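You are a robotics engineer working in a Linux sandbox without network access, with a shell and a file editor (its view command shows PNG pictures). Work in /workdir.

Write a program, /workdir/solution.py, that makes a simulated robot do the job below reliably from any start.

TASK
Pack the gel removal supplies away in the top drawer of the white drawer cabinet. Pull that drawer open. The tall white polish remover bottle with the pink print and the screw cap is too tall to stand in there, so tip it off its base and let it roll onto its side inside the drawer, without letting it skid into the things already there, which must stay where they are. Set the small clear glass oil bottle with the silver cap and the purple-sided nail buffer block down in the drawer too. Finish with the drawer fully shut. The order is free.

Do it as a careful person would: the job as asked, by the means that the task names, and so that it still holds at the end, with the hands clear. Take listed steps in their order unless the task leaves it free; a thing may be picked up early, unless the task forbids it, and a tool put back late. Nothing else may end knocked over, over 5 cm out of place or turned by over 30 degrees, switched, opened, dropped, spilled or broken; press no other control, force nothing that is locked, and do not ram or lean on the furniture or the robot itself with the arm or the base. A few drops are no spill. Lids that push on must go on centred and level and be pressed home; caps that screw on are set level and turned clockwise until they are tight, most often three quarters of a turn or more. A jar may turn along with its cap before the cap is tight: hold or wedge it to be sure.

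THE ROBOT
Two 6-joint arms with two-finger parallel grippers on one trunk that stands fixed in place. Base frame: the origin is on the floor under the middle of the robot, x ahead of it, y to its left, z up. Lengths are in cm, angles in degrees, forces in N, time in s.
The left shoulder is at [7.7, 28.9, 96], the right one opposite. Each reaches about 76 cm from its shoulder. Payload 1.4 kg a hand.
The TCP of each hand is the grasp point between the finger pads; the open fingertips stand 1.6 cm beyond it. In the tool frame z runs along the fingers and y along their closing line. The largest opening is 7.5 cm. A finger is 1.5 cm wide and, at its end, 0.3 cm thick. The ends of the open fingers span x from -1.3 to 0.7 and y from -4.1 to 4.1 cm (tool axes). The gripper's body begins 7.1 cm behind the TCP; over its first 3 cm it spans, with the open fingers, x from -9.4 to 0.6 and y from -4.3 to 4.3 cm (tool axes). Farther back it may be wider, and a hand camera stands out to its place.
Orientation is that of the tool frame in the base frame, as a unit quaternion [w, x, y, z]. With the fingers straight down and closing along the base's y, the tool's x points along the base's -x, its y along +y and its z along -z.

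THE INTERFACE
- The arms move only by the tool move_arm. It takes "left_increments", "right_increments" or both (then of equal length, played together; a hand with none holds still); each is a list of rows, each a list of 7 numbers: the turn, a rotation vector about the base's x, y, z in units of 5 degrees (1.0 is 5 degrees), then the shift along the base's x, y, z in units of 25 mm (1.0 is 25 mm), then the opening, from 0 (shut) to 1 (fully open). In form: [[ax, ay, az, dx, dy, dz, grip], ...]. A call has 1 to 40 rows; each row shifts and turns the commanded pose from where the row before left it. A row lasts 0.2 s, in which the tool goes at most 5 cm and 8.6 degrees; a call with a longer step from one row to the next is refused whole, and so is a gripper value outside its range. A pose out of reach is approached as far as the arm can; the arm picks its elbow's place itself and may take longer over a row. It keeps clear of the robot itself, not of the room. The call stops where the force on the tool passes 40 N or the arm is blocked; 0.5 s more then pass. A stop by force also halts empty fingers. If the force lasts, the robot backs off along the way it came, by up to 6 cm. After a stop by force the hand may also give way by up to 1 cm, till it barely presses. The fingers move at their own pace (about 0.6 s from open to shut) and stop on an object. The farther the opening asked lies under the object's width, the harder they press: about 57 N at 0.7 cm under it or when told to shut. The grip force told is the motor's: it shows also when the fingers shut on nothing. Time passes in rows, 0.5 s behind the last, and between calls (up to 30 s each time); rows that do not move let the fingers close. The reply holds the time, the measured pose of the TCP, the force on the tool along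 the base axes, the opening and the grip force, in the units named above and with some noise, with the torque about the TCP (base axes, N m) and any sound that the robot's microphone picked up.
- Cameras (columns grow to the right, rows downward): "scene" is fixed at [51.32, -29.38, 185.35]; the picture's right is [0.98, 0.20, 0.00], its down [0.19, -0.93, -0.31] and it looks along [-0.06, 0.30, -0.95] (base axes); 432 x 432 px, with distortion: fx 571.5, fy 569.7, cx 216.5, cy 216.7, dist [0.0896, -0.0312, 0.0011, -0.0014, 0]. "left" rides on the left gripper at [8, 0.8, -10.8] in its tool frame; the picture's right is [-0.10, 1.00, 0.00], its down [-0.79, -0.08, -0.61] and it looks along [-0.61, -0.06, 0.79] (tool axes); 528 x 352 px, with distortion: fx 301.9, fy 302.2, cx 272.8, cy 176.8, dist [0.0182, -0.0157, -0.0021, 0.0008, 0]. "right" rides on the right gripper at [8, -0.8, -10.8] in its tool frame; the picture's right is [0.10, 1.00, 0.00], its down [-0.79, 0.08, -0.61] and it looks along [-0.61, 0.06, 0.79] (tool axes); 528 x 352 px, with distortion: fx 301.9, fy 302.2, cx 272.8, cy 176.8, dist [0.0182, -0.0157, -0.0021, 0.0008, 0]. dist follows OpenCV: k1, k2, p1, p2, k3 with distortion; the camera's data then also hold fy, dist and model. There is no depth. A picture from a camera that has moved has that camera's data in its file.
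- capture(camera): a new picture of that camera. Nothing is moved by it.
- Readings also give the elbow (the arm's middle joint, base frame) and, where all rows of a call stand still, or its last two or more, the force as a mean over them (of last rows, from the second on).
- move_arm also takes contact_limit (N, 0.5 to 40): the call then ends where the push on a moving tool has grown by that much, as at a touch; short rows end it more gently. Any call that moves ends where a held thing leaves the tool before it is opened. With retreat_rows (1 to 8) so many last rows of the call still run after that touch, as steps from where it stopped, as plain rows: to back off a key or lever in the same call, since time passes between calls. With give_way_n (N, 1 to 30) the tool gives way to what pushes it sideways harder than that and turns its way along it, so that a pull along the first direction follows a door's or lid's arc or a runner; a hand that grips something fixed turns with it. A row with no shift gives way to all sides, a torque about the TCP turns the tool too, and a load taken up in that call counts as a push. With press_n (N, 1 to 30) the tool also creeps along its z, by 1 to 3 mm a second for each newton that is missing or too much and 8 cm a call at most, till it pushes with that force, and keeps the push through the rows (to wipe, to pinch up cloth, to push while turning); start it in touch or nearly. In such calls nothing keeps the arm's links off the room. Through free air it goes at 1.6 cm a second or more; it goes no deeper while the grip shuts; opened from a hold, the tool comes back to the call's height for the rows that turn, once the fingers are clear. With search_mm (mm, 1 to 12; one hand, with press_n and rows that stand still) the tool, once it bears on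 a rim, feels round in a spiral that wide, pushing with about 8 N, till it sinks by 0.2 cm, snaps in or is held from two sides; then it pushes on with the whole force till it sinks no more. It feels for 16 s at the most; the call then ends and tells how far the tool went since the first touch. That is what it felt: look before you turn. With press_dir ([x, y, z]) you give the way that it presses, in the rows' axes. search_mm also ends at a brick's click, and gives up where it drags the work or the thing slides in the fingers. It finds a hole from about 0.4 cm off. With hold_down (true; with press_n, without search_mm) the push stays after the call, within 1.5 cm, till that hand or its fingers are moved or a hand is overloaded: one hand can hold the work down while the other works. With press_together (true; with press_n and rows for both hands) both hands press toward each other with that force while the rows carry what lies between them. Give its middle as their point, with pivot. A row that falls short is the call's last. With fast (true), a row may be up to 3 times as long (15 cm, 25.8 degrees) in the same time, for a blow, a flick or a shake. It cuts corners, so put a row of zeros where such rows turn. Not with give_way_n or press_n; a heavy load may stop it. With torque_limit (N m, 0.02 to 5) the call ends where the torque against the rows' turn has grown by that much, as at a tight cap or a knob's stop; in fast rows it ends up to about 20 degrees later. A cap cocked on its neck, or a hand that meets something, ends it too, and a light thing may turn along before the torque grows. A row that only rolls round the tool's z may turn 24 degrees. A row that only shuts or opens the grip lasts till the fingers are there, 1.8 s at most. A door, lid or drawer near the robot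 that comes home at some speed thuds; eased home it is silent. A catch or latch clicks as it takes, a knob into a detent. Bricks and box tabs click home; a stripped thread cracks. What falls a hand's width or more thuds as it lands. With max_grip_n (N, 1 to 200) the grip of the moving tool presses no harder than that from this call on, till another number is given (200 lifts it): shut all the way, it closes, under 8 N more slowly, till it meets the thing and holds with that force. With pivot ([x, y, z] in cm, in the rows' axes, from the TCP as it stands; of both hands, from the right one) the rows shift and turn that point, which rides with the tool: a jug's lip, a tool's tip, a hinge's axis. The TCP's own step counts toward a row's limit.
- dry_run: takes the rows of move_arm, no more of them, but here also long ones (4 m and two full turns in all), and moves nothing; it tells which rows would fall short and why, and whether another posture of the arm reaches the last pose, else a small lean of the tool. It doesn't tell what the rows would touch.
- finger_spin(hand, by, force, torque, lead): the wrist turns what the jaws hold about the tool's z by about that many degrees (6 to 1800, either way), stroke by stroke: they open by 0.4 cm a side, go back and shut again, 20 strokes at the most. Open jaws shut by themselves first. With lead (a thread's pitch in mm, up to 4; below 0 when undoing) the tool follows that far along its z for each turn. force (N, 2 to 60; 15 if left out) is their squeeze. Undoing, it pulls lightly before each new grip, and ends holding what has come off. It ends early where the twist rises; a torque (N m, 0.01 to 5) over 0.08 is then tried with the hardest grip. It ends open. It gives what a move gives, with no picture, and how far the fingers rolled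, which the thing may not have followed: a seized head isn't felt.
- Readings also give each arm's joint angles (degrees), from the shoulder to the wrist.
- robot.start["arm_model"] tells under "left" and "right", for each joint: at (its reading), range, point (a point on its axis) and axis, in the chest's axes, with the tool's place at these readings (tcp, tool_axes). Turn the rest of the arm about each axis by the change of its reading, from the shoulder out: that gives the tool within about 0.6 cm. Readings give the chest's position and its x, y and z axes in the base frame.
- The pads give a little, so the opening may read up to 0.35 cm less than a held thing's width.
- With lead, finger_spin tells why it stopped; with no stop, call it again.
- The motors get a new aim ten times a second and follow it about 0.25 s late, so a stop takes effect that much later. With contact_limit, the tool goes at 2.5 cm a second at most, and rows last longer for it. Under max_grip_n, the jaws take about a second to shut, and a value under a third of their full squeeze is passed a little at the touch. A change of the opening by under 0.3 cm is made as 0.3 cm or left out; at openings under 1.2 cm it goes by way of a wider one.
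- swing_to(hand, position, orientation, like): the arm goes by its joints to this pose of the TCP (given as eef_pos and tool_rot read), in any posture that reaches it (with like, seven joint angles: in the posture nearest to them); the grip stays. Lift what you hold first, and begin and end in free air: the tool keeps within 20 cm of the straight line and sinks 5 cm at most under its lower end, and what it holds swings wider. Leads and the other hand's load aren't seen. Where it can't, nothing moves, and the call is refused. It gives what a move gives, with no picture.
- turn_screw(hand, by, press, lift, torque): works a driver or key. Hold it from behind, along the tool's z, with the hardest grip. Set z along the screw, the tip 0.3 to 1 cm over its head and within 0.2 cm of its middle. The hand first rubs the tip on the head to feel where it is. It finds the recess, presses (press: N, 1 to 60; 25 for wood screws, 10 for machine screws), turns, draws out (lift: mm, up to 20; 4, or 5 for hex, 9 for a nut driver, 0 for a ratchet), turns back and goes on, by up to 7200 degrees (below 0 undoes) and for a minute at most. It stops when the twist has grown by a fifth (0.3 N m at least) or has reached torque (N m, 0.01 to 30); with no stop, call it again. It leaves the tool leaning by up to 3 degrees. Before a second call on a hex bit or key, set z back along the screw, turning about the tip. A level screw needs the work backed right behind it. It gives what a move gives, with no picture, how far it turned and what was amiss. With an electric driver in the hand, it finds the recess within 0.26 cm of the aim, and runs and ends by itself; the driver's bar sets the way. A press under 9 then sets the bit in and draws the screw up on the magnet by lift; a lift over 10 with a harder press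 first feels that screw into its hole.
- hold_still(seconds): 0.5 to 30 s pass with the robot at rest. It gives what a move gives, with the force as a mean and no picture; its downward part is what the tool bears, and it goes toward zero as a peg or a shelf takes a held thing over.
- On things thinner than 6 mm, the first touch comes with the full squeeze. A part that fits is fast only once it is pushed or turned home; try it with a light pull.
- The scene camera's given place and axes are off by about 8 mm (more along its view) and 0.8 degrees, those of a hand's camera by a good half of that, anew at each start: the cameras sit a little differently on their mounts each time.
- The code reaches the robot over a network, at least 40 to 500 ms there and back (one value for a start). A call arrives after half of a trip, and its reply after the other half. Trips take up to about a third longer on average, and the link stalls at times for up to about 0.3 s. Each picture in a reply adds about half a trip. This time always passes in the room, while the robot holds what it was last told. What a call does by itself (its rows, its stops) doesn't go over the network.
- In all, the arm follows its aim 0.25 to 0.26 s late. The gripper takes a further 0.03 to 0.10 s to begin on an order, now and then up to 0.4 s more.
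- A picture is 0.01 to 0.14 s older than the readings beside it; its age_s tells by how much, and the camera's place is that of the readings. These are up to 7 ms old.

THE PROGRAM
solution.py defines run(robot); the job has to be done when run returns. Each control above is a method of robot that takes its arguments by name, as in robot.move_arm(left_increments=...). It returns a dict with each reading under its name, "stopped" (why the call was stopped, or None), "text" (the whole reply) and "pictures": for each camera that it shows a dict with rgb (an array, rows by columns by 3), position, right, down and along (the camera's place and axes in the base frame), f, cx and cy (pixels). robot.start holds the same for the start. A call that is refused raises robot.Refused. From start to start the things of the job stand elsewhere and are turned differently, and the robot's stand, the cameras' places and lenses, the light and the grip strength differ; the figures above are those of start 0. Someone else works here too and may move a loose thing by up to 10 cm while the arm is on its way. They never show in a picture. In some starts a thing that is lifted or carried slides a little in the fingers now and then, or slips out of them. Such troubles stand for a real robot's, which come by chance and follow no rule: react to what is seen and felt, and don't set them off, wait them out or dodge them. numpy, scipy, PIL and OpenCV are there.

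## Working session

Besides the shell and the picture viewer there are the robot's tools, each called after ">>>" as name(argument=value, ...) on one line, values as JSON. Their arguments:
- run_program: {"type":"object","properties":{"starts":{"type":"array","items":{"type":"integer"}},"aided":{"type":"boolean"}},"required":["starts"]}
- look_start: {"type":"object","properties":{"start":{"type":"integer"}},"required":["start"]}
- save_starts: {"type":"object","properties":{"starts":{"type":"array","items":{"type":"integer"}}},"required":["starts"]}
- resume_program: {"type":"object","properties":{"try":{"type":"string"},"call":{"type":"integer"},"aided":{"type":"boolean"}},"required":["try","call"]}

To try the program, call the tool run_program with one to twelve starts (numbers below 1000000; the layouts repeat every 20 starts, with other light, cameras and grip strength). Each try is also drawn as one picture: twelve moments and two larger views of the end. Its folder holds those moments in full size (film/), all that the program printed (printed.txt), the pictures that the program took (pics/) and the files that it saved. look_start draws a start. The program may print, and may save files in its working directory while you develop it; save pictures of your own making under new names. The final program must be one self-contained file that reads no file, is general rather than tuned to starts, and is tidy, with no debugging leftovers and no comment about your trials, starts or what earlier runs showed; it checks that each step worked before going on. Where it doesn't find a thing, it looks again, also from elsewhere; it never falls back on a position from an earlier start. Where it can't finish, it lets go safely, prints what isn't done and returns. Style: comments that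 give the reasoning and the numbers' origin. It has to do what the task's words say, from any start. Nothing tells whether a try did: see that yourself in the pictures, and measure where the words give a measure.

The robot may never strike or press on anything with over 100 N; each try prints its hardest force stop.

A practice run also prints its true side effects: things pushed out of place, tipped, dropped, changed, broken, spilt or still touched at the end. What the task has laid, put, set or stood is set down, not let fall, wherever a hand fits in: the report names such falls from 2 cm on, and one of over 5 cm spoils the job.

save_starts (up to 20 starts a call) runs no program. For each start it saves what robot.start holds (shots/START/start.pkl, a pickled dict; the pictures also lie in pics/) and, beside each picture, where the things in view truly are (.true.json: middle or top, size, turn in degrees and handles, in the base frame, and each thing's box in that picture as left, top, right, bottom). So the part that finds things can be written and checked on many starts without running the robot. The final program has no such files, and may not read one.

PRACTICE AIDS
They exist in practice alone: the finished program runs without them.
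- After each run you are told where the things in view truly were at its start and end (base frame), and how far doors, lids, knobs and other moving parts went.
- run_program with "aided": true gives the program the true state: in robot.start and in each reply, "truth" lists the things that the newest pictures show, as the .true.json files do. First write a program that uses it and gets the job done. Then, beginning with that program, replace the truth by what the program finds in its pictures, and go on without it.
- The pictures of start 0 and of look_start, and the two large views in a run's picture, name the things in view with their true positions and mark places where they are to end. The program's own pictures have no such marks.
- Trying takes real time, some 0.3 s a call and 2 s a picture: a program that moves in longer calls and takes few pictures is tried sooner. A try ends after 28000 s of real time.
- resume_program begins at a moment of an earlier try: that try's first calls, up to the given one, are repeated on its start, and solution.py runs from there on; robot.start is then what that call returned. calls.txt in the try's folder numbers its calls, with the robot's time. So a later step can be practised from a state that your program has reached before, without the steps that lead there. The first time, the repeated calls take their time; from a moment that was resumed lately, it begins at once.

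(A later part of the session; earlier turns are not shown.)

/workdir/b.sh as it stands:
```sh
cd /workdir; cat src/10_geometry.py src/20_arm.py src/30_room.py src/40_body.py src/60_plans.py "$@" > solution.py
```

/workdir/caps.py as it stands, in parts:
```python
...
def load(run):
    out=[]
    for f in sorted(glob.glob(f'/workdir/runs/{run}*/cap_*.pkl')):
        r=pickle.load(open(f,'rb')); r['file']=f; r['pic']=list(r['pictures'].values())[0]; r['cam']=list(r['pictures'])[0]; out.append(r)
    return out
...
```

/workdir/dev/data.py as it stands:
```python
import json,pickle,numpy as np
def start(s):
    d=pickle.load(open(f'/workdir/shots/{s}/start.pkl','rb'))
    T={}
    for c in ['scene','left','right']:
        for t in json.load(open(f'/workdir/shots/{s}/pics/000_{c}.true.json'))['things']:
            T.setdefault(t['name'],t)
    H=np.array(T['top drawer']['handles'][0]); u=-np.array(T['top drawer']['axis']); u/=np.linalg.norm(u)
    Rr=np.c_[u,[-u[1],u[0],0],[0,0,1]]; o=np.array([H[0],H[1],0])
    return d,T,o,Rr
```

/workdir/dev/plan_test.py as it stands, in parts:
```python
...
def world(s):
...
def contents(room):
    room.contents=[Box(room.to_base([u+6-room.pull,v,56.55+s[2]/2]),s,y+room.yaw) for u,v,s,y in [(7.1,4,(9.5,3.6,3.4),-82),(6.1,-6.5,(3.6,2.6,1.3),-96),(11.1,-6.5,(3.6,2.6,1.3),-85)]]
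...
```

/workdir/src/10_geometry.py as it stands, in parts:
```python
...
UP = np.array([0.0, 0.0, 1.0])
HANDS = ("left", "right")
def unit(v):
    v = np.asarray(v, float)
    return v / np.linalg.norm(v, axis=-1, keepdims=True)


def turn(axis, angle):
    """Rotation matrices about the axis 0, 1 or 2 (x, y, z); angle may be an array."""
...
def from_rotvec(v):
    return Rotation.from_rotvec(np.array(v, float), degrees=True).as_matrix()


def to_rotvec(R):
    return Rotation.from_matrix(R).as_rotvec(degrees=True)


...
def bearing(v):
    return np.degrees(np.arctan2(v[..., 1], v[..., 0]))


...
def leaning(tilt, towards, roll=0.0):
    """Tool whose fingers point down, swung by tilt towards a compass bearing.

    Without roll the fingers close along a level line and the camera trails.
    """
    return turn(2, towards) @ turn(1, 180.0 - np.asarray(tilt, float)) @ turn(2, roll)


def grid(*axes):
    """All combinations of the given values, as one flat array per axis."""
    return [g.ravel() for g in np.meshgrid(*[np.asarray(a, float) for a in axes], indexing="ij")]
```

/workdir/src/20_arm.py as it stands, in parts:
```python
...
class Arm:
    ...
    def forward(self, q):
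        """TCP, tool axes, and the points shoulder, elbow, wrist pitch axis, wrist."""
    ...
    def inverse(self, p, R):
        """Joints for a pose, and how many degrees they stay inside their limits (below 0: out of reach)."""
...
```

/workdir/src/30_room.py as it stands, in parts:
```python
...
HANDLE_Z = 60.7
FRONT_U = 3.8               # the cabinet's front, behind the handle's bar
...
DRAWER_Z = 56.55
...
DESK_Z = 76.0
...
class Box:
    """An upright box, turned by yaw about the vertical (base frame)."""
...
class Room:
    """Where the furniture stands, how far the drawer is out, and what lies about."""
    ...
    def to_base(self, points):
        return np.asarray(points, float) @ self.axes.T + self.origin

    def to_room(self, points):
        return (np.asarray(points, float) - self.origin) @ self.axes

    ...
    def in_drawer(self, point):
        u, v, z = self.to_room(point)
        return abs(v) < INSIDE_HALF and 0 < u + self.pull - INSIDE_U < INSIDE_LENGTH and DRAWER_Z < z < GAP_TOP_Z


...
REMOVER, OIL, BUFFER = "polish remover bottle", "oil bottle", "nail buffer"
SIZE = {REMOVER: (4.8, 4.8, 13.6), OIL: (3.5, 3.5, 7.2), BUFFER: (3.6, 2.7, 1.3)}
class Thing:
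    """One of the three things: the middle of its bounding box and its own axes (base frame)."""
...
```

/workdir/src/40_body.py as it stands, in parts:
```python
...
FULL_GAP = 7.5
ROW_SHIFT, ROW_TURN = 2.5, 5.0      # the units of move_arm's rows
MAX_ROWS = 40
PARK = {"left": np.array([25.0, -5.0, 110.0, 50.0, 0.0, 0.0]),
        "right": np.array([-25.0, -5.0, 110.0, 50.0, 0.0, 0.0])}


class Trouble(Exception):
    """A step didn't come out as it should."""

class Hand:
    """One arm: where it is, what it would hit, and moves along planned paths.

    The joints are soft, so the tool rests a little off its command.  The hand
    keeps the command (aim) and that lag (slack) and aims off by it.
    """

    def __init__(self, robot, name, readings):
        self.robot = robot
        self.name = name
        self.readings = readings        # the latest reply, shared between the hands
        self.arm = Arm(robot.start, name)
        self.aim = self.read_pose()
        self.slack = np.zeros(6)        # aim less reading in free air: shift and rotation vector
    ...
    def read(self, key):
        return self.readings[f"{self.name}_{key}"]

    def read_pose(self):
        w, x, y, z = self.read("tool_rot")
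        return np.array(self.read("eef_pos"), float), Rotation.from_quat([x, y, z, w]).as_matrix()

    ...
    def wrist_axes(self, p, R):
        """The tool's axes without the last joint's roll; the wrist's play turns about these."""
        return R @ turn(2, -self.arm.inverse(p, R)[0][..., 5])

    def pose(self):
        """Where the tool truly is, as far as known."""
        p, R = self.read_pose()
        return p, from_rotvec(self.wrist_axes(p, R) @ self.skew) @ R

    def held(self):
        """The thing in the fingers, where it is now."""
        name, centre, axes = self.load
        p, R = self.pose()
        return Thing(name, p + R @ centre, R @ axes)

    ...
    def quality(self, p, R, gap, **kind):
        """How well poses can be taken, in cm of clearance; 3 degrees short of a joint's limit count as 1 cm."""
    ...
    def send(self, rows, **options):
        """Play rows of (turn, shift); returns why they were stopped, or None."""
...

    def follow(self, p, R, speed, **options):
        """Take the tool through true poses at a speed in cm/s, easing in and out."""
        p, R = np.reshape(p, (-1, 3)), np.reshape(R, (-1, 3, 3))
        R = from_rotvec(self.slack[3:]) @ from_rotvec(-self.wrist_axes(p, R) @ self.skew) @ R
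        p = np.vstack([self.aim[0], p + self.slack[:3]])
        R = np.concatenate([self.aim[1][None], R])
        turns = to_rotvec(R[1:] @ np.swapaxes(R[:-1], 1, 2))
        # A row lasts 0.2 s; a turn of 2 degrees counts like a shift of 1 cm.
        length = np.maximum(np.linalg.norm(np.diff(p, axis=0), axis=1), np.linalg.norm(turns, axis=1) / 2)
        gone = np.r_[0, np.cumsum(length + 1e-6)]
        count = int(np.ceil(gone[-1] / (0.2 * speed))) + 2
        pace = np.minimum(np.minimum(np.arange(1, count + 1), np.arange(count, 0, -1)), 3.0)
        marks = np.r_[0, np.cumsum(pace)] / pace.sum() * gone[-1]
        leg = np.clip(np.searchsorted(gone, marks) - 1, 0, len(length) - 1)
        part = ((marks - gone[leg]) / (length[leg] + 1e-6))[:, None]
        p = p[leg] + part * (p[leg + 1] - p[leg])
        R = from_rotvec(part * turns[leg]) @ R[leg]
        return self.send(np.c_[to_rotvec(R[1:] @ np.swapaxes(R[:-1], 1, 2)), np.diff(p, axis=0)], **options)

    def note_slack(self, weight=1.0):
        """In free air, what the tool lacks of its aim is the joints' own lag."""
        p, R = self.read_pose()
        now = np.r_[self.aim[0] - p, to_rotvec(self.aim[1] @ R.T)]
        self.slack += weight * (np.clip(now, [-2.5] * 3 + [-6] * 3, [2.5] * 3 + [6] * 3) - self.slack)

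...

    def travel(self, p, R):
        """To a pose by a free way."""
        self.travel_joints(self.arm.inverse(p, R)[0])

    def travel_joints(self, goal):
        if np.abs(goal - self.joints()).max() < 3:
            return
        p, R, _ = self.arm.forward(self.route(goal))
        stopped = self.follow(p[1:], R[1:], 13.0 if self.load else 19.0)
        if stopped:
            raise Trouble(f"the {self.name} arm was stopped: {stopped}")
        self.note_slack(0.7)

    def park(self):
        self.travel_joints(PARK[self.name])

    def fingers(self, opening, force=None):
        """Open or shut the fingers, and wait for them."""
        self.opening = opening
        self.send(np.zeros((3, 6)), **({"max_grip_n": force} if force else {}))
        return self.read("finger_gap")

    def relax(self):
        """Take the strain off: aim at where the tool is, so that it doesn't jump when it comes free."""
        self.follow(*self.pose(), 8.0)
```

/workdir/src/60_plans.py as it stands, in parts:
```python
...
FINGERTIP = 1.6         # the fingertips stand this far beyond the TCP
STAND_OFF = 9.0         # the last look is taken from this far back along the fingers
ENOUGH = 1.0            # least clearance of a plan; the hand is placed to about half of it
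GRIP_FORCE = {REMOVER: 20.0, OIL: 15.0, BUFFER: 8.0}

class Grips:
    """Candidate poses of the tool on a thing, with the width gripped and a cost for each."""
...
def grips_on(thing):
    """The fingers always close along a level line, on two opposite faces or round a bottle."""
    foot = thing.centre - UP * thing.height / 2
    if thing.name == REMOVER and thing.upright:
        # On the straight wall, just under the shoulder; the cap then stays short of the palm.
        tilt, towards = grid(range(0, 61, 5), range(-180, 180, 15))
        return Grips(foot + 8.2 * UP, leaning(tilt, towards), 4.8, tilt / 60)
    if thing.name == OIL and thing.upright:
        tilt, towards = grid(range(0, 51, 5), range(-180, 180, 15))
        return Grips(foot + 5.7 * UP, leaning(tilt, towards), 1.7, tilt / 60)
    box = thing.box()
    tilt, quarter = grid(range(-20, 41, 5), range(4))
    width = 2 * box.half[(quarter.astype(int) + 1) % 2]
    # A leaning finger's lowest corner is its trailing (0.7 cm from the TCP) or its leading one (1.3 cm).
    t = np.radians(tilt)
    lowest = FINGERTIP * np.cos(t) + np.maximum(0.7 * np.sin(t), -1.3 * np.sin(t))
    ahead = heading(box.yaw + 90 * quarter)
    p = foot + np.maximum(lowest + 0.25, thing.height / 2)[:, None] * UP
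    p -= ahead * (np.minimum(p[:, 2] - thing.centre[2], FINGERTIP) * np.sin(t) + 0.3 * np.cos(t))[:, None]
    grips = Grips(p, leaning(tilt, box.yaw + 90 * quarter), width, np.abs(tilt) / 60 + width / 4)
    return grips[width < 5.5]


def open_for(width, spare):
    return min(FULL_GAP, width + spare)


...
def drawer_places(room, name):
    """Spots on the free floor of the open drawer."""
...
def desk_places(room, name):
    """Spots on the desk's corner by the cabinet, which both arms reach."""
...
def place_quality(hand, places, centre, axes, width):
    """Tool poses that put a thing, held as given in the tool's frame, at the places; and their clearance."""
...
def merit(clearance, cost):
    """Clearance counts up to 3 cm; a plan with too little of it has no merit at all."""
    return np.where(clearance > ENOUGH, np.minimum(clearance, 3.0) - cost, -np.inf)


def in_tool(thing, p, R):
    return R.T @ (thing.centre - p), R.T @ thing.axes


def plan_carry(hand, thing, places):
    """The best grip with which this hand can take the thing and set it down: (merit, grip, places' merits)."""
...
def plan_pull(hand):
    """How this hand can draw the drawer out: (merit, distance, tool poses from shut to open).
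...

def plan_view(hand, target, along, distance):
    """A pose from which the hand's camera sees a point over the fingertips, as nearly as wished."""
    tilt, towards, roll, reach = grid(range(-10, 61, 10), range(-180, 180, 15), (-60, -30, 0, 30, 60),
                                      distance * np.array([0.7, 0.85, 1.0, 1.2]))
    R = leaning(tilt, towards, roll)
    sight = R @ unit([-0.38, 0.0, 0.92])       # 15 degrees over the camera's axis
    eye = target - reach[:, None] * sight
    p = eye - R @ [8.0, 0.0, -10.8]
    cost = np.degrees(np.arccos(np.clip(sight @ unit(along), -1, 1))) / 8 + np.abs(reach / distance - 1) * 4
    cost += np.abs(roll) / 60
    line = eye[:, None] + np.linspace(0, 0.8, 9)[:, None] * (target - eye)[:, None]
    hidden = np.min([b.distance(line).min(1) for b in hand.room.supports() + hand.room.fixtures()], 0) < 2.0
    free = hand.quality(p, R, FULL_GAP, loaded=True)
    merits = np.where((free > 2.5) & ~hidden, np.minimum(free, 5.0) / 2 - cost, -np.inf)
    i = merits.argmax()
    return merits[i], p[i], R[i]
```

View /workdir/view/a.png

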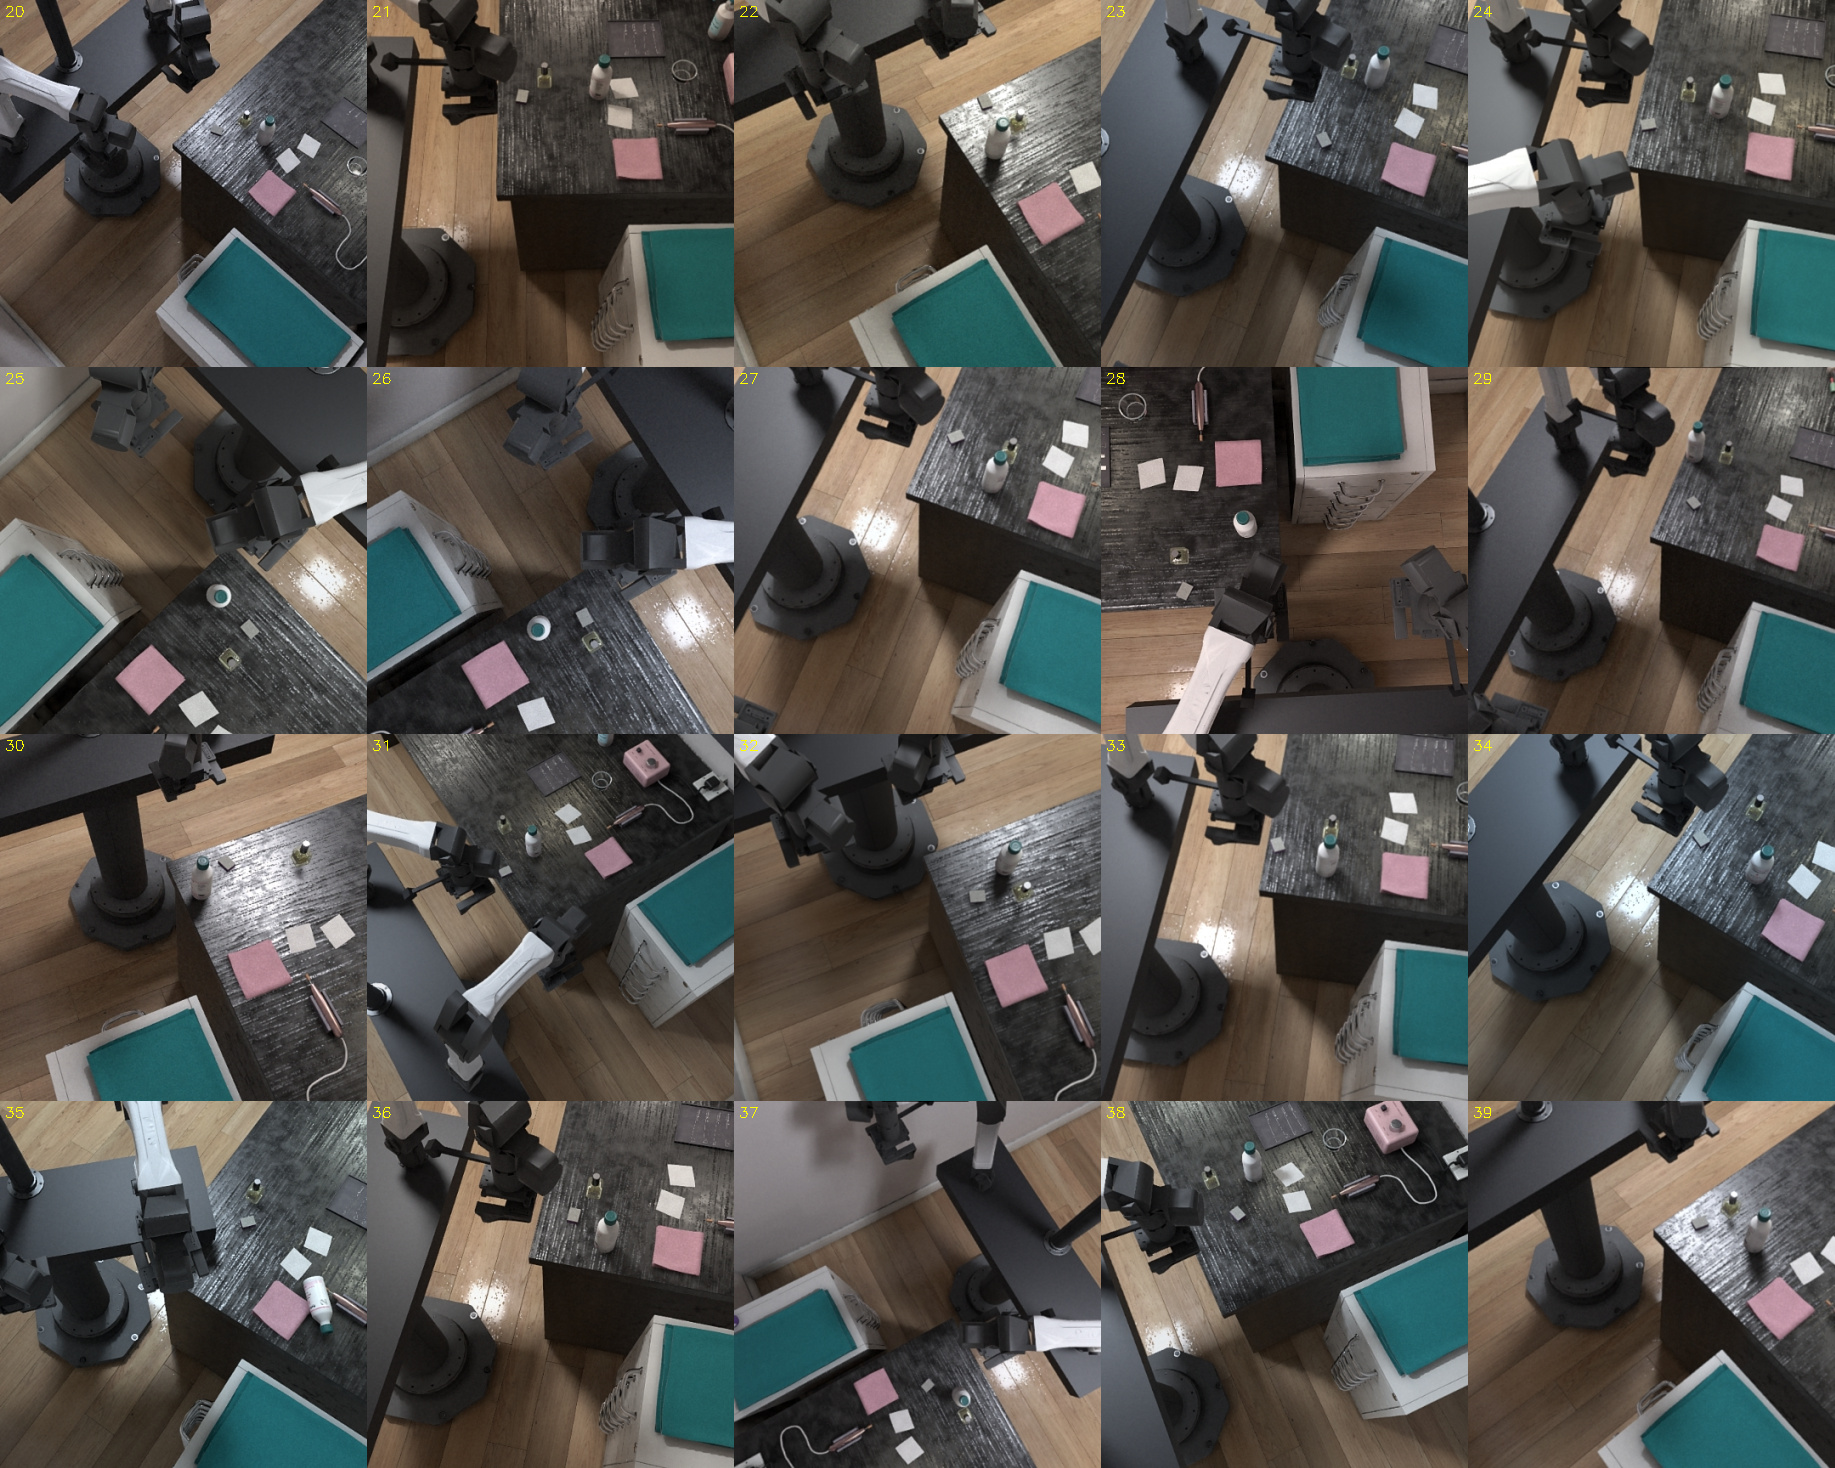

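```bash
cd /workdir && python3 - <<'E'
s=open('src/40_body.py').read()
s=s.replace('''MAX_ROWS = 40
''','''MAX_ROWS = 40
# Friction leaves each joint this far behind its command; measured by swinging the joints to and fro.
DEAD_BAND = np.array([0.2, 0.65, 0.35, 0.3, 0.3, 0.3])
''')
s=s.replace('''    The joints are soft, so the tool rests a little off its command.  The hand
    keeps the command (aim) and that lag (slack) and aims off by it.
''','''    The joints are soft, so the tool rests a little off its command (aim).  Each
    joint is led by its dead band, and what is left over in free air (slack) is
    learnt and aimed off.  The softness also makes touching safe: the tool presses
    with about 4 N for each cm that its aim lies beyond what it touches.
''')
a=s.index('    def follow(self'); b=s.index('    def travel(self')
s=s[:a]+'''    def follow(self, p, R, speed, strain=0.0):
        """Take the tool through true poses at a speed in cm/s, easing in and out.

        strain is a shift of the aim that is there from the first row on, to keep up a push.
        """
        p, R = np.reshape(p, (-1, 3)), np.reshape(R, (-1, 3, 3))
        R = from_rotvec(-self.wrist_axes(p, R) @ self.skew) @ R
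        p, R = (np.concatenate([[now], ahead]) for now, ahead in zip(self.read_pose(), (p, R)))
        p, R = paced(p, R, speed)

        q = self.arm.inverse(p, R)[0]
        lead = np.zeros_like(q)
        for i, step in enumerate(np.diff(q, axis=0)):
            lead[i + 1] = np.clip(lead[i] + 4.0 * step, -DEAD_BAND, DEAD_BAND)
        (p0, R0, _), (p1, R1, _) = self.arm.forward(q), self.arm.forward(q + lead)
        p = p + p1 - p0 + self.slack[:3] + strain
        R = from_rotvec(self.slack[3:]) @ R1 @ np.swapaxes(R0, 1, 2) @ R

        # The old aim may lie some way off; it is blended into the path in steps of about 0.7 cm.
        shift, twist = self.aim[0] - p[0], to_rotvec(self.aim[1] @ R[0].T)
        count = int(max(np.linalg.norm(shift), np.linalg.norm(twist) / 2) / 0.7) + 1
        index = np.maximum(np.arange(1 - count, len(p)), 0)
        left = np.clip(1 - np.arange(len(index)) / count, 0, 1)[:, None]
        p, R = p[index] + left * shift, from_rotvec(left * twist) @ R[index]
        return self.send(np.c_[to_rotvec(R[1:] @ np.swapaxes(R[:-1], 1, 2)), np.diff(p, axis=0)])

    def glide(self, p, R, speed):
        """Follow poses through free air, and learn the slack from where the tool comes to rest."""
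        stopped = self.follow(p, R, speed)
        if stopped:
            raise Trouble(f"the {self.name} arm was stopped: {stopped}")
        there, axes = self.pose()
        miss = np.r_[np.reshape(p, (-1, 3))[-1] - there, to_rotvec(np.reshape(R, (-1, 3, 3))[-1] @ axes.T)]
        limit = np.repeat([2.0, 4.0], 3)
        self.slack = np.clip(self.slack + 0.7 * miss, -limit, limit)
        return np.linalg.norm(miss[:3])

    def move(self, p, R=None, speed=8.0, within=np.inf):
        """Straight through free air, and again till the tool is within so many cm."""
        R = self.pose()[1] if R is None else R
        for attempt in range(3):
            if self.glide(p, R, speed) < within:
                break

'''+s[b:]
s=s.replace('''        stopped = self.follow(p[1:], R[1:], 13.0 if self.load else 19.0)
        if stopped:
            raise Trouble(f"the {self.name} arm was stopped: {stopped}")
        self.note_slack(0.7)
''','''        self.glide(p[1:], R[1:], 13.0 if self.load else 18.0)
''')
s=s.replace('''class Hand:''','''def paced(p, R, speed):
    """A path's poses at the ends of rows of 0.2 s; a turn of 2 degrees counts like a shift of 1 cm."""
    turns = to_rotvec(R[1:] @ np.swapaxes(R[:-1], 1, 2))
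    length = np.maximum(np.linalg.norm(np.diff(p, axis=0), axis=1), np.linalg.norm(turns, axis=1) / 2) + 1e-6
    gone = np.r_[0, np.cumsum(length)]
    count = int(np.ceil(gone[-1] / (0.2 * speed))) + 2
    pace = np.minimum(np.minimum(np.arange(1, count + 1), np.arange(count, 0, -1)), 3.0)
    marks = np.r_[0, np.cumsum(pace)] / pace.sum() * gone[-1]
    leg = np.clip(np.searchsorted(gone, marks) - 1, 0, len(length) - 1)
    part = ((marks - gone[leg]) / length[leg])[:, None]
    return p[leg] + part * (p[leg + 1] - p[leg]), from_rotvec(part * turns[leg]) @ R[leg]


class Hand:''')
open('src/40_body.py','w').write(s)

s=open('src/60_plans.py').read()
s=s.replace('''    if thing.name == OIL and thing.upright:
        tilt, towards = grid(range(0, 51, 5), range(-180, 180, 15))
        return Grips(foot + 5.7 * UP, leaning(tilt, towards), 1.7, tilt / 60)
    box = thing.box()
''','''    box = thing.box()
    if thing.name == OIL and thing.upright:
        # On two faces of the glass, which leaves the cap alone.
        tilt, quarter = grid(range(-20, 51, 5), range(4))
        return Grips(foot + 3.0 * UP, leaning(tilt, box.yaw + 90 * quarter), 3.5, np.abs(tilt) / 60)
''')
s=s.replace('''def plan_view(''','''def plan_tip(hand):
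    """How this hand can push the standing remover over: (merit, tool poses from short of it to past its balance).

    The fingers, a little open, are a fork for the cap: it can't slide off to the side, so it falls
    straight along the drawer.  The bottle is past its balance when the cap has gone about 5 cm.
    """
    room = hand.room
    bottle = room.things[REMOVER]
    cap = bottle.centre + (SIZE[REMOVER][2] / 2 - 1.0) * UP
    tilt, = grid(range(10, 61, 5))
    R = leaning(tilt, room.yaw)
    # The fingers' slanted edges touch, 1 cm up from their ends.
    touch = cap - 1.1 * room.axes[:, 0] - R @ [-1.9, 0.0, 0.6]
    p = touch[:, None] + np.linspace(-2.5, 6.5, 4)[:, None] * room.axes[:, 0]
    R = np.repeat(R[:, None], 4, 1)
    value = hand.quality(p, R, FORK_GAP, without=[REMOVER]).min(1)
    merits = merit(value, np.abs(tilt - 40) / 30)
    i = merits.argmax()
    return merits[i], p[i], R[i]


def plan_push(hand):
    """How this hand can push the drawer in: (merit, tool poses from short of its front to shut).

    The shut fingers press on the front, over the handle, where nothing can hook them on leaving.
    """
    room = hand.room
    first, last, roll, aside = grid((15, 25, 35, 45), (30, 40, 50), (-90, -60, -30, 0, 30, 60, 90), (-6, 0, 6))
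    share = np.linspace(0, 1, 9)
    R = leaning(first[:, None] + share * (last - first)[:, None], room.yaw, roll[:, None])
    u = FRONT_U - (room.pull + 2.5) * (1 - share)
    tips = room.to_base(np.stack(np.broadcast_arrays(u, aside[:, None], HANDLE_Z + 3.0), -1))
    p = tips - R @ [-0.3, 0.0, FINGERTIP]
    # The front is meant to be touched, so the arm is checked as if it stayed 2 cm short of it.
    value = hand.quality(p - 2.0 * room.axes[:, 0], R, 0.0, without=["drawer"]).min(1)
    value = np.minimum(value, hand.quality(p[:, 0], R[:, 0], 0.0))
    value = np.minimum(value, hand.arm.inverse(p[:, -1] + 5.0 * room.axes[:, 0], R[:, -1])[1] / 3)
    merits = merit(value, np.abs(aside) / 20 + np.abs(last - 40) / 30)
    i = merits.argmax()
    return merits[i], p[i], R[i]


def plan_view(''')
s=s.replace('''GRIP_FORCE =''','''FORK_GAP = 1.7          # well under the 2.8 cm of the remover's cap
GRIP_FORCE =''')
open('src/60_plans.py','w').write(s)
E
cat dev/plan_test.py
```

```text
import sys,time; sys.path[:0]=['dev','.']
exec(''.join(open(f'src/{f}.py').read() for f in ['10_geometry','20_arm','30_room','40_body','60_plans']))
from data import start
np.set_printoptions(precision=1,suppress=True,linewidth=200)
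class Fake: pass
def setq(h,q):
    p,R,_=h.arm.forward(q); x,y,z,w=Rotation.from_matrix(R).as_quat(); h.readings[h.name+'_eef_pos']=p; h.readings[h.name+'_tool_rot']=[w,x,y,z]
def world(s):
    d,T,o,Rr=start(s); r=Fake(); r.start=d; rd=dict(d)
    room=Room(o,bearing(Rr[:,0])); H={n:Hand(r,n,rd) for n in HANDS}
    for n,m in (HANDS,HANDS[::-1]): H[n].other=H[m]; H[n].room=room; setq(H[n],PARK[n])
    for n,k in [(REMOVER,'polish remover bottle'),(OIL,'cuticle oil bottle'),(BUFFER,'nail buffer')]:
        t=T[k]
        if t['tilt']>45: room.things[n]=Thing(n,t['centre'],turn(2,t['yaw']+90)@turn(1,90))
        else: room.things[n]=Thing(n,[*t['centre'][:2],76+SIZE[n][2]/2],turn(2,t['yaw']))
    return room,H
def contents(room):
    room.contents=[Box(room.to_base([u+6-room.pull,v,56.55+s[2]/2]),s,y+room.yaw) for u,v,s,y in [(7.1,4,(9.5,3.6,3.4),-82),(6.1,-6.5,(3.6,2.6,1.3),-96),(11.1,-6.5,(3.6,2.6,1.3),-85)]]
if __name__=='__main__':
  for s in map(int,sys.argv[1:]):
    room,H=world(s); t0=time.time()
    pl={n:plan_pull(H[n]) for n in HANDS}; n=max(pl,key=lambda n:pl[n][0]); m,pull,p,R=pl[n]
    print('==',s,'pull',n,round(m,1),pull,R[0,:,2],R[-1,:,2],R[0,:,0],'park',[H[n].clearance(PARK[n],7.5).round(1) for n in HANDS])
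    room.pull=pull; contents(room)
    for name in (REMOVER,OIL,BUFFER):
        th=room.things[name]; P=drawer_places(room,name); out=[]
        for n in HANDS:
            m,g,puts=plan_carry(H[n],th,P)
            if g is not None: out.append((m,n,round(np.degrees(np.arccos(-g.R[0,2,2]))),puts.argmax()))
        if not out:
            D=desk_places(room,name); m,g,puts=plan_carry(H['left'],th,D)
            if g is None: print('   ',name,'NO PLAN'); continue
            i=puts.argmax(); th=room.things[name]=Thing(name,D.centre[i],D.axes[i]); print('    relay',round(m,1),room.to_room(th.centre),end='')
            m,g,puts=plan_carry(H['right'],th,P)
            if g is None: print('   ',name,'NO PLAN 2'); continue
            out.append((m,'right',round(np.degrees(np.arccos(-g.R[0,2,2]))),puts.argmax()))
        m,n,t,i=max(out); print('   ',name,n,round(m,1),'tilt',t,room.to_room(P.centre[i]),len(out))
        room.things[name]=Thing(name,P.centre[i],P.axes[i]) if name!=REMOVER else Thing(name,P.centre[i]+room.axes@[9.5,0,-4.4],room.axes@turn(1,90))
    print('    t',round(time.time()-t0,1))
```

```bash
cd /workdir && cat > dev/aided2.py <<'E'
import pickle
np.set_printoptions(precision=2,suppress=True,linewidth=190)
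TN={REMOVER:'polish remover bottle',OIL:'cuticle oil bottle',BUFFER:'nail buffer'}
class Job:
    def __init__(s,robot):
        s.robot=robot; s.readings=dict(robot.start); s.n=0; s.cont={}
        s.hands={n:Hand(robot,n,s.readings) for n in HANDS}
        s.truth=s.snap('scene','init')['truth']
        t=s.tr('top drawer'); ax=-np.array(t['axis']); H=np.array(t['handles'][0])+unit(ax)*t['now']
        s.room=Room(H,bearing(ax)); s.room.pull=t['now']
        for n,m in (HANDS,HANDS[::-1]): s.hands[n].other=s.hands[m]; s.hands[n].room=s.room
        s.absorb()
    def tr(s,name): return next((t for t in s.truth if t['name']==name),None)
    def snap(s,cam,tag,**more):
        r=s.robot.capture(camera=cam); r={**s.readings,**r,**more}; r['tag']=tag; r.pop('arm_model',None)
        if hasattr(s,'room'): r['room']=(s.room.origin,s.room.yaw)
        pickle.dump(r,open(f'cap_{s.n:02d}_{cam}_{tag}.pkl','wb')); s.n+=1
        return r
    def update(s,cam='scene',tag='upd'):
        s.truth=s.snap(cam,tag)['truth']; s.absorb()
    def absorb(s):
        room=s.room
        t=s.tr('top drawer')
        if t: room.pull=t['now']
        cont=[]; held=[h.load[0] for h in s.hands.values() if h.load]
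        for t in s.truth:
            name=next((n for n in TN if TN[n]==t['name']),None)
            if name==BUFFER and abs(t['size'][1]-2.7)>.01: name=None
            if name in held: continue
            if name:
                c=np.array(t['centre'])
                if t['tilt']>45:
                    lid=s.tr('lid' if name==REMOVER else 'oil brush cap')
                    a=bearing(np.array(lid['centre'])-c) if lid and name!=BUFFER else t['yaw']+90
                    room.things[name]=Thing(name,c,turn(2,a)@turn(1,90))
                else: room.things[name]=Thing(name,[c[0],c[1],t['foot_top_z'][0]+SIZE[name][2]/2],turn(2,t['yaw']))
            elif 'size' in t and 'centre' in t and room.in_drawer(t['centre']) and t['name'] not in ('lid','oil brush cap'):
                cont.append((t['name'],room.to_room(t['centre'])+[room.pull,0,0],t['size'],t['yaw']))
        if len(cont)>=len(s.cont): s.cont=cont
        room.contents=[Box(room.to_base(c-[room.pull,0,0]),z,y) for _,c,z,y in s.cont]
    def log(s,h,tag,p=None):
        print(f"{s.readings['time_s']:.1f} {h.name} {tag}",'at',s.room.to_room(h.pose()[0]),'err','' if p is None else h.pose()[0]-p,'slack',h.slack[:3],'F',h.read('contact_force'),'gap',h.read('finger_gap'),h.read('grasp_force'),[l[:90] for l in s.readings['text'].split('\n') if not l.startswith(('left_','right_','chest','time_s','left joints','right joints'))] or '')
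    def view(s,h,target,along,dist,tag):
        h.opening=FULL_GAP
        m,p,R=plan_view(h,s.room.to_base(target),s.room.axes@along,dist)
        if np.isfinite(m) and m>-4: h.travel(p,R); s.update(h.name,tag); return True
        print('no view',h.name,tag,m)
    def best(s,plan):
        pl={n:plan(h) for n,h in s.hands.items()}; n=max(pl,key=lambda n:pl[n][0])
        if not np.isfinite(pl[n][0]): raise Trouble('no plan '+plan.__name__)
        s.hands[n].other.park()
        return (s.hands[n],*pl[n][1:])
    def open_drawer(s):
        h,pull,p,R=s.best(plan_pull)
        z=R[0][:,2]; h.opening=3.6; u=s.room.axes[:,0]
        h.travel(p[0]-8*z,R[0]); s.snap(h.name,'prehandle')
        h.move(p[0]-3.5*z,R[0],within=.3); s.log(h,'before handle',p[0]-3.5*z)
        h.move(p[0],R[0],speed=4); s.log(h,'at handle',p[0])
        h.fingers(0,30); s.log(h,'gripped',p[0])
        print(h.follow(p[1:],R[1:],7.0)); s.log(h,'pulled',p[-1])
        short=(h.pose()[0]-p[-1])@u
        if short>.8: print(h.follow(p[-1],R[-1],4.0,strain=-u*short)); s.log(h,'pulled more',p[-1])
        h.relax(); s.log(h,'relaxed',p[-1]); h.fingers(3.6); s.log(h,'open',p[-1])
        s.update(tag='pulled'); print('pull',s.room.pull,pull)
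        h.move(h.pose()[0]-5*R[-1][:,2]); h.move(h.pose()[0]+6*UP)
        s.look_drawer(h,'drawer'); print('pull',s.room.pull,'contents',s.cont)
    def look_drawer(s,h,tag):
        s.view(h,[(10-s.room.pull)/2,0,DRAWER_Z],[0.15,0,-1],45,tag)
    def pick(s,h,thing,g):
        p,R=g.p[0],g.R[0]; z=R[:,2]; h.other.park()
        h.opening=FULL_GAP
        h.travel(p-STAND_OFF*z,R); s.update(h.name,'pre_'+thing.name[:3]); s.log(h,'standoff',p-STAND_OFF*z)
        if np.linalg.norm(s.room.things[thing.name].centre-thing.centre)>.7: print('MOVED',thing.name,s.room.things[thing.name].centre-thing.centre); return False
        h.opening=open_for(g.width[0],3.5)
        h.move(p-4*z,R,within=.4); s.update(h.name,'pre2_'+thing.name[:3])
        if np.linalg.norm(s.room.things[thing.name].centre-thing.centre)>.7: print('MOVED late',thing.name); h.move(p-STAND_OFF*z,R); return False
        h.move(p,R,speed=4,within=.4); s.log(h,'at',p)
        h.fingers(0,GRIP_FORCE[thing.name]); s.log(h,'grip',p)
        h.load=(thing.name,*in_tool(thing,*h.pose())); del s.room.things[thing.name]
        h.move(p+5*UP,speed=6); s.log(h,'lifted',p+5*UP); s.snap(h.name,'held_'+thing.name[:3])
        if h.read('finger_gap')<g.width[0]-1.2: print('LOST'); raise Trouble('lost')
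        return True
    def put(s,h,places,width):
        p,R,val=place_quality(h,places,*h.load[1:],width); i=merit(val,places.cost).argmax(); p,R=p[i],R[i]
        print('put at',s.room.to_room(places.centre[i]),val[i],'tool z',R[:,2])
        h.travel(p+9*UP,R); s.log(h,'above',p+9*UP); r=s.snap(h.name,'carried_'+places.name[:3])
        for t in r['truth']:
            if t['name']==TN[places.name]: print('   true',t['centre'],t['tilt'],'thought',h.held().centre)
        h.move(p+2.5*UP,R,speed=6,within=.5); s.log(h,'near',p+2.5*UP)
        for depth in (1.2,2.2,3.2):
            h.follow(p-depth*UP,R,2.5); s.log(h,'touch',p)
            if h.pose()[0][2]-(p[2]-depth)>.6: break
        s.room.things[places.name]=h.held(); h.load=None
        h.relax(); s.log(h,'relaxed',p)
        h.fingers(open_for(width,2.0)); s.log(h,'released',p)
        h.move(h.pose()[0]+9*UP,speed=7); s.update(h.name,'put_'+places.name[:3])
        print('now at',s.room.to_room(s.room.things[places.name].centre))
    def carry(s,name):
        for leg in range(5):
            th=s.room.things[name]; P=drawer_places(s.room,name)
            plans=[(*plan_carry(h,th,P),h) for h in s.hands.values()]
            m,g,_,h=max(plans,key=lambda x:x[0]); done=g is not None
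            if not done:
                P=desk_places(s.room,name); h=s.hands['left']; m,g,_=plan_carry(h,th,P)
                if g is None: print('no plan',name); return
            if s.pick(h,th,g):
                s.put(h,P,g.width[0])
                if done: return True
    def tip(s):
        h,p,R=s.best(plan_tip); print('tip',h.name,R[0][:,2])
        h.travel(p[0]+[0,0,4],R[0]); s.snap(h.name,'pretip0'); h.fingers(FORK_GAP)
        h.move(p[0],R[0],within=.3); s.log(h,'pretip',p[0]); s.update(h.name,'pretip')
        b0=s.room.to_room(s.room.things[REMOVER].centre)
        h.follow(p[-1],R[-1],2.0); s.log(h,'tipped',p[-1]); s.update(h.name,'tipped')
        h.move(p[0]+5*UP,R[0]); s.look_drawer(h,'lying')
        b=s.room.things[REMOVER]
        print('bottle',b0,'->',s.room.to_room(b.centre),'axis',b.axes[:,2]@s.room.axes)
    def shut(s):
        h,p,R=s.best(plan_push); u=s.room.axes[:,0]; print('push',h.name,R[0][:,2],R[-1][:,2],R[0][:,0],s.room.to_room(p[0]))
        h.fingers(0,10); h.travel(p[0]+6*UP,R[0]); s.snap(h.name,'preshut')
        h.move(p[0],R[0],within=.5)
        print(h.follow(p[1:],R[1:],5.0)); s.log(h,'pushed',p[-1]); s.update(tag='pushed'); print('pull',s.room.pull)
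        for k in (2,3.5,5):
            print(h.follow(p[-1]+0*u,R[-1],3.0,strain=k*u)); s.log(h,'pressed',p[-1]); s.truth=s.robot.capture(camera=h.name)['truth']; s.absorb(); print('pull',s.room.pull)
        h.move(p[-1]-4*u+2*UP,R[-1]); s.view(h,[FRONT_U,0,48],[.75,0,-.65],45,'shut')
E
cat > dev/e5.py <<'E'
def run(robot):
    j=Job(robot); L=j.hands['left']
    for h in j.hands.values(): h.park()
    j.update(tag='parked')
    for n in HANDS:
        h=j.hands[n]
        j.view(h,[FRONT_U,0,48],[.75,0,-.65],45,'cab')
        if n=='left':
            j.view(h,[-14,34,DESK_Z],[.6,.1,-.8],42,'desk1'); j.view(h,[-14,52,DESK_Z],[.6,.1,-.8],42,'desk2'); h.park()
    j.open_drawer()
    if j.room.things[REMOVER].upright and j.carry(REMOVER): j.tip()
    j.carry(OIL); j.carry(BUFFER)
    h=j.hands['right' if j.room.origin[1]<10 else 'left']; h.other.park(); j.look_drawer(h,'packed')
    for n,t in j.room.things.items(): print(n,j.room.to_room(t.centre)+[j.room.pull,0,0])
    j.shut()
    for h in j.hands.values(): h.park()
    j.update(tag='end')
E
sh b.sh dev/aided2.py dev/e5.py; cat > dev/pt2.py <<'E'
exec(open('dev/plan_test.py').read().split("if __name__")[0])
for s in (0,3,5,11,15):
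    room,H=world(s)
    pl={n:plan_pull(H[n]) for n in HANDS}; n=max(pl,key=lambda n:pl[n][0]); m,pull,p,R=pl[n]
    room.pull=pull; contents(room); print(s,'pull',n,pull,R[0][:,0])
    for n in HANDS:
        m,p,R=plan_push(H[n]); print('  push',n,m,R[0][:,2],R[-1][:,2],R[0][:,0],room.to_room(p[0]))
    for v in (-7,7):
        room.things[REMOVER]=Thing(REMOVER,room.to_base([-13,v,63.35]),np.eye(3))
        for n in HANDS:
            m,p,R=plan_tip(H[n]); print('  tip',v,n,m,R[0][:,2])
E
python3 dev/pt2.py
```

```text
0 pull right 37.0 [-0.  1. -0.]
  push left -inf [ 0.3  0.  -1. ] [ 0.5  0.  -0.9] [-0. -1. -0.] [-36.1  -6.3  65.2]
  push right 0.8336784961252761 [ 0.3  0.  -1. ] [ 0.8  0.  -0.6] [-0.5 -0.9 -0.1] [-36.3  -0.3  65.2]
  tip -7 left -inf [ 0.2  0.  -1. ]
  tip -7 right 3.0 [ 0.6  0.  -0.8]
  tip 7 left -inf [ 0.2  0.  -1. ]
  tip 7 right 3.0 [ 0.6  0.  -0.8]
3 pull right 33.0 [-0. -1. -0.]
  push left -inf [ 0.3  0.  -1. ] [ 0.5  0.  -0.9] [-0. -1. -0.] [-32.1  -6.3  65.2]
  push right 1.1670118294585985 [ 0.3  0.  -1. ] [ 0.6  0.  -0.8] [-0.5  0.9 -0.1] [-32.3   0.3  65.2]
  tip -7 left -inf [ 0.2  0.  -1. ]
  tip -7 right 3.0 [ 0.6  0.  -0.8]
  tip 7 left 3.0 [ 0.6  0.  -0.8]
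  tip 7 right 3.0 [ 0.6  0.  -0.8]
5 pull right 37.0 [-0. -1. -0.]
  push left -inf [ 0.3  0.  -1. ] [ 0.5  0.  -0.9] [-0. -1. -0.] [-36.1  -6.3  65.2]
  push right 0.5336784961252687 [ 0.3  0.  -1. ] [ 0.8  0.  -0.6] [-0.5  0.9 -0.1] [-36.3  -5.7  65.2]
  tip -7 left -inf [ 0.2  0.  -1. ]
  tip -7 right 3.0 [ 0.6  0.  -0.8]
  tip 7 left 3.0 [ 0.6  0.  -0.8]
  tip 7 right 3.0 [ 0.6  0.  -0.8]
11 pull right 37.0 [-0. -1. -0.]
  push left -inf [ 0.3  0.  -1. ] [ 0.5  0.  -0.9] [-0. -1. -0.] [-36.1  -6.3  65.2]
  push right -inf [ 0.3  0.  -1. ] [ 0.5  0.  -0.9] [-0. -1. -0.] [-36.1  -6.3  65.2]
  tip -7 left -inf [ 0.2  0.  -1. ]
  tip -7 right 3.0 [ 0.6  0.  -0.8]
  tip 7 left -inf [ 0.2  0.  -1. ]
  tip 7 right 3.0 [ 0.6  0.  -0.8]
15 pull left 37.0 [-0.7  0.7 -0. ]
  push left 1.73962739428216 [ 0.2  0.2 -1. ] [ 0.5  0.5 -0.8] [-0.7  0.7 -0. ] [-36.1   0.3  65.2]
  push right -inf [ 0.2  0.2 -1. ] [ 0.4  0.4 -0.9] [ 0.7 -0.7 -0. ] [-36.1  -6.3  65.2]
  tip -7 left 3.0 [ 0.5  0.5 -0.8]
  tip -7 right -inf [ 0.1  0.1 -1. ]
  tip 7 left 3.0 [ 0.5  0.5 -0.8]
  tip 7 right -inf [ 0.1  0.1 -1. ]
```

>>> run_program(starts=[0], aided=true)

```text
start 0: the program crashed; ended at 49 s after 24 calls; force stops 0; side effects: stock unit drawer6 is still touched; picture: runs/009_start0/film.png
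truly, at the start (base frame, cm): top drawer middle [83.5, -18.0, 58.9], slid to 0.0 (shut 0.0, open 41.5); polish remover bottle middle [56.3, 26.4, 82.6], turned 173.0 degrees; cuticle oil bottle middle [48.0, 26.7, 78.6], turned -90.0 degrees; nail buffer middle [43.4, 18.3, 76.6], turned -159.0 degrees; oil brush cap middle [48.0, 26.7, 80.2], turned -90.0 degrees; lid middle [56.3, 26.4, 88.7], turned 173.0 degrees; desk towel middle [69.9, 14.1, 76.3], its own corners [[64.6, 19.6, 76.1], [64.4, 19.1, 76.3], [64.6, 19.0, 76.5], [65.0, 19.4, 76.6]], 28% lying open; lint-free wipe middle [66.9, 26.1, 76.1], its own corners [[64.2, 29.9, 76.1], [63.6, 23.9, 76.2], [69.5, 22.4, 76.1], [70.1, 28.4, 76.2]], 100% lying open
truly, at the end (base frame, cm): top drawer middle [48.3, -18.0, 58.9], slid to 35.17 (shut 0.0, open 41.5); polish remover bottle middle [56.3, 26.4, 82.6], turned 173.0 degrees; top drawer inside top [56.9, -18.0, 56.6], turned -90.0 degrees; cuticle oil bottle middle [48.0, 26.7, 78.6], turned -90.0 degrees; nail buffer middle [43.4, 18.3, 76.6], turned -159.0 degrees; nail brush middle [41.9, -14.0, 58.2], turned -82.0 degrees; nail buffer middle [40.9, -24.5, 57.2], turned -96.0 degrees; nail buffer middle [45.9, -24.5, 57.2], turned -85.0 degrees; oil brush cap middle [48.0, 26.7, 80.2], turned -90.0 degrees; lid middle [56.3, 26.4, 88.7], turned 173.0 degrees; lint-free wipe middle [68.5, 34.8, 76.1], its own corners [[64.7, 37.4, 76.1], [66.2, 31.5, 76.1], [72.2, 32.1, 76.1], [70.8, 38.0, 76.1]], 100% lying open; lint-free wipe middle [66.9, 26.1, 76.1], its own corners [[64.2, 29.9, 76.1], [63.6, 23.9, 76.2], [69.5, 22.4, 76.1], [70.1, 28.4, 76.2]], 100% lying open; swatch stick middle [70.5, 50.3, 76.5], turned 86.0 degrees
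truly, parts that move: top drawer slides from 0 (shut) to 415 (open) mm: 0 at the start, 0 to 351.7 on the way, 351.7 at the end; second drawer slides from 0 (shut) to 415 (open) mm: 0 at the start, 0 to 0 on the way, 0 at the end; third drawer slides from 0 (shut) to 415 (open) mm: 0 at the start, 0 to 0 on the way, 0 at the end; fourth drawer slides from 0 (shut) to 415 (open) mm: 0 at the start, 0 to 0 on the way, 0 at the end
32.3 right before handle at [-2.06 -0.21 63.5 ] err [-0.05 -0.21 -0.07] slack [-0.01  0.09 -0.03] F [-6.2, 0.0, 3.1] gap 3.6 0.1 
34.5 right at handle at [ 0.04  0.23 60.79] err [0.04 0.23 0.09] slack [-0.04 -0.07 -0.1 ] F [-8.3, -1.0, 6.7] gap 3.6 0.0 
36.7 right gripped at [ 0.31  0.13 61.01] err [0.31 0.13 0.31] slack [-0.04 -0.07 -0.1 ] F [-0.3, 0.2, 1.0] gap 1.19 27.9 
None
43.4 right pulled at [-34.96   0.44  60.84] err [2.04 0.44 0.14] slack [-0.04 -0.07 -0.1 ] F [5.2, 0.8, -2.9] gap 1.22 30.8 
out of reach
45.0 right pulled more at [-35.65   0.52  60.88] err [1.35 0.52 0.18] slack [-0.04 -0.07 -0.1 ] F [5.1, -1.6, -1.3] gap 1.22 30.9 ['right hand out of reach, approached as far as the arm can: row 5 (row 5: the arm would mee']
46.3 right relaxed at [-35.65   0.5   60.87] err [1.35 0.5  0.17] slack [-0.04 -0.07 -0.1 ] F [4.2, -0.2, -0.4] gap 1.22 31.1 
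47.8 right open at [-36.57   0.29  60.82] err [0.43 0.29 0.12] slack [-0.04 -0.07 -0.1 ] F [0.8, 0.3, 1.8] gap 3.64 0.1 
pull 35.17 37.0
Traceback (most recent call last):
  File "solution.py", line 896, in run
    j.open_drawer()
    ~~~~~~~~~~~~~^^
  File "solution.py", line 826, in open_drawer
    h.move(h.pose()[0]-5*R[-1][:,2]); h.move(h.pose()[0]+6*UP)
    ~~~~~~^^^^^^^^^^^^^^^^^^^^^^^^^^
  File "solution.py", line 496, in move
    if self.glide(p, R, speed) < within:
       ~~~~~~~~~~^^^^^^^^^^^^^
  File "solution.py", line 485, in glide
    raise Trouble(f"the {self.name} arm was stopped: {stopped}")
<run_path>.Trouble: the right arm was stopped: out of reach
```

```bash
cd /workdir && cat > dev/e6.py <<'E'
import pickle
def run(robot):
    rd=dict(robot.start); rng=np.random.default_rng(1)
    H={n:Hand(robot,n,rd) for n in HANDS}; room=Room([164,-18],0)
    for n,m in (HANDS,HANDS[::-1]): H[n].other=H[m]; H[n].room=room
    for h in H.values(): h.park()
    h=H['right']; h.travel(np.array([40,-18,78.]),leaning(20,0,0))
    out=[]; shown=0
    for k in range(260):
        p=np.array([rng.uniform(38,42),rng.uniform(-32,0),rng.uniform(58,75)]); R=leaning(rng.uniform(0,45),rng.uniform(-20,40),rng.choice([-90,90,0,45,-45]))
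        if h.arm.inverse(p,R)[1]<3: continue
        rows=[np.r_[to_rotvec(R@h.aim[1].T)/5,(p-h.aim[0])/2.5,.5].tolist()]+[[0,0,0,-.25,0,0,.5]]*39
        r=robot.dry_run(right_increments=rows)
        if shown<4: print(r); shown+=1
        out.append((p,R,r['text'] if isinstance(r,dict) else r))
    pickle.dump(out,open('dry.pkl','wb'))
E
sh b.sh dev/e6.py
```

```text
(no output)
```

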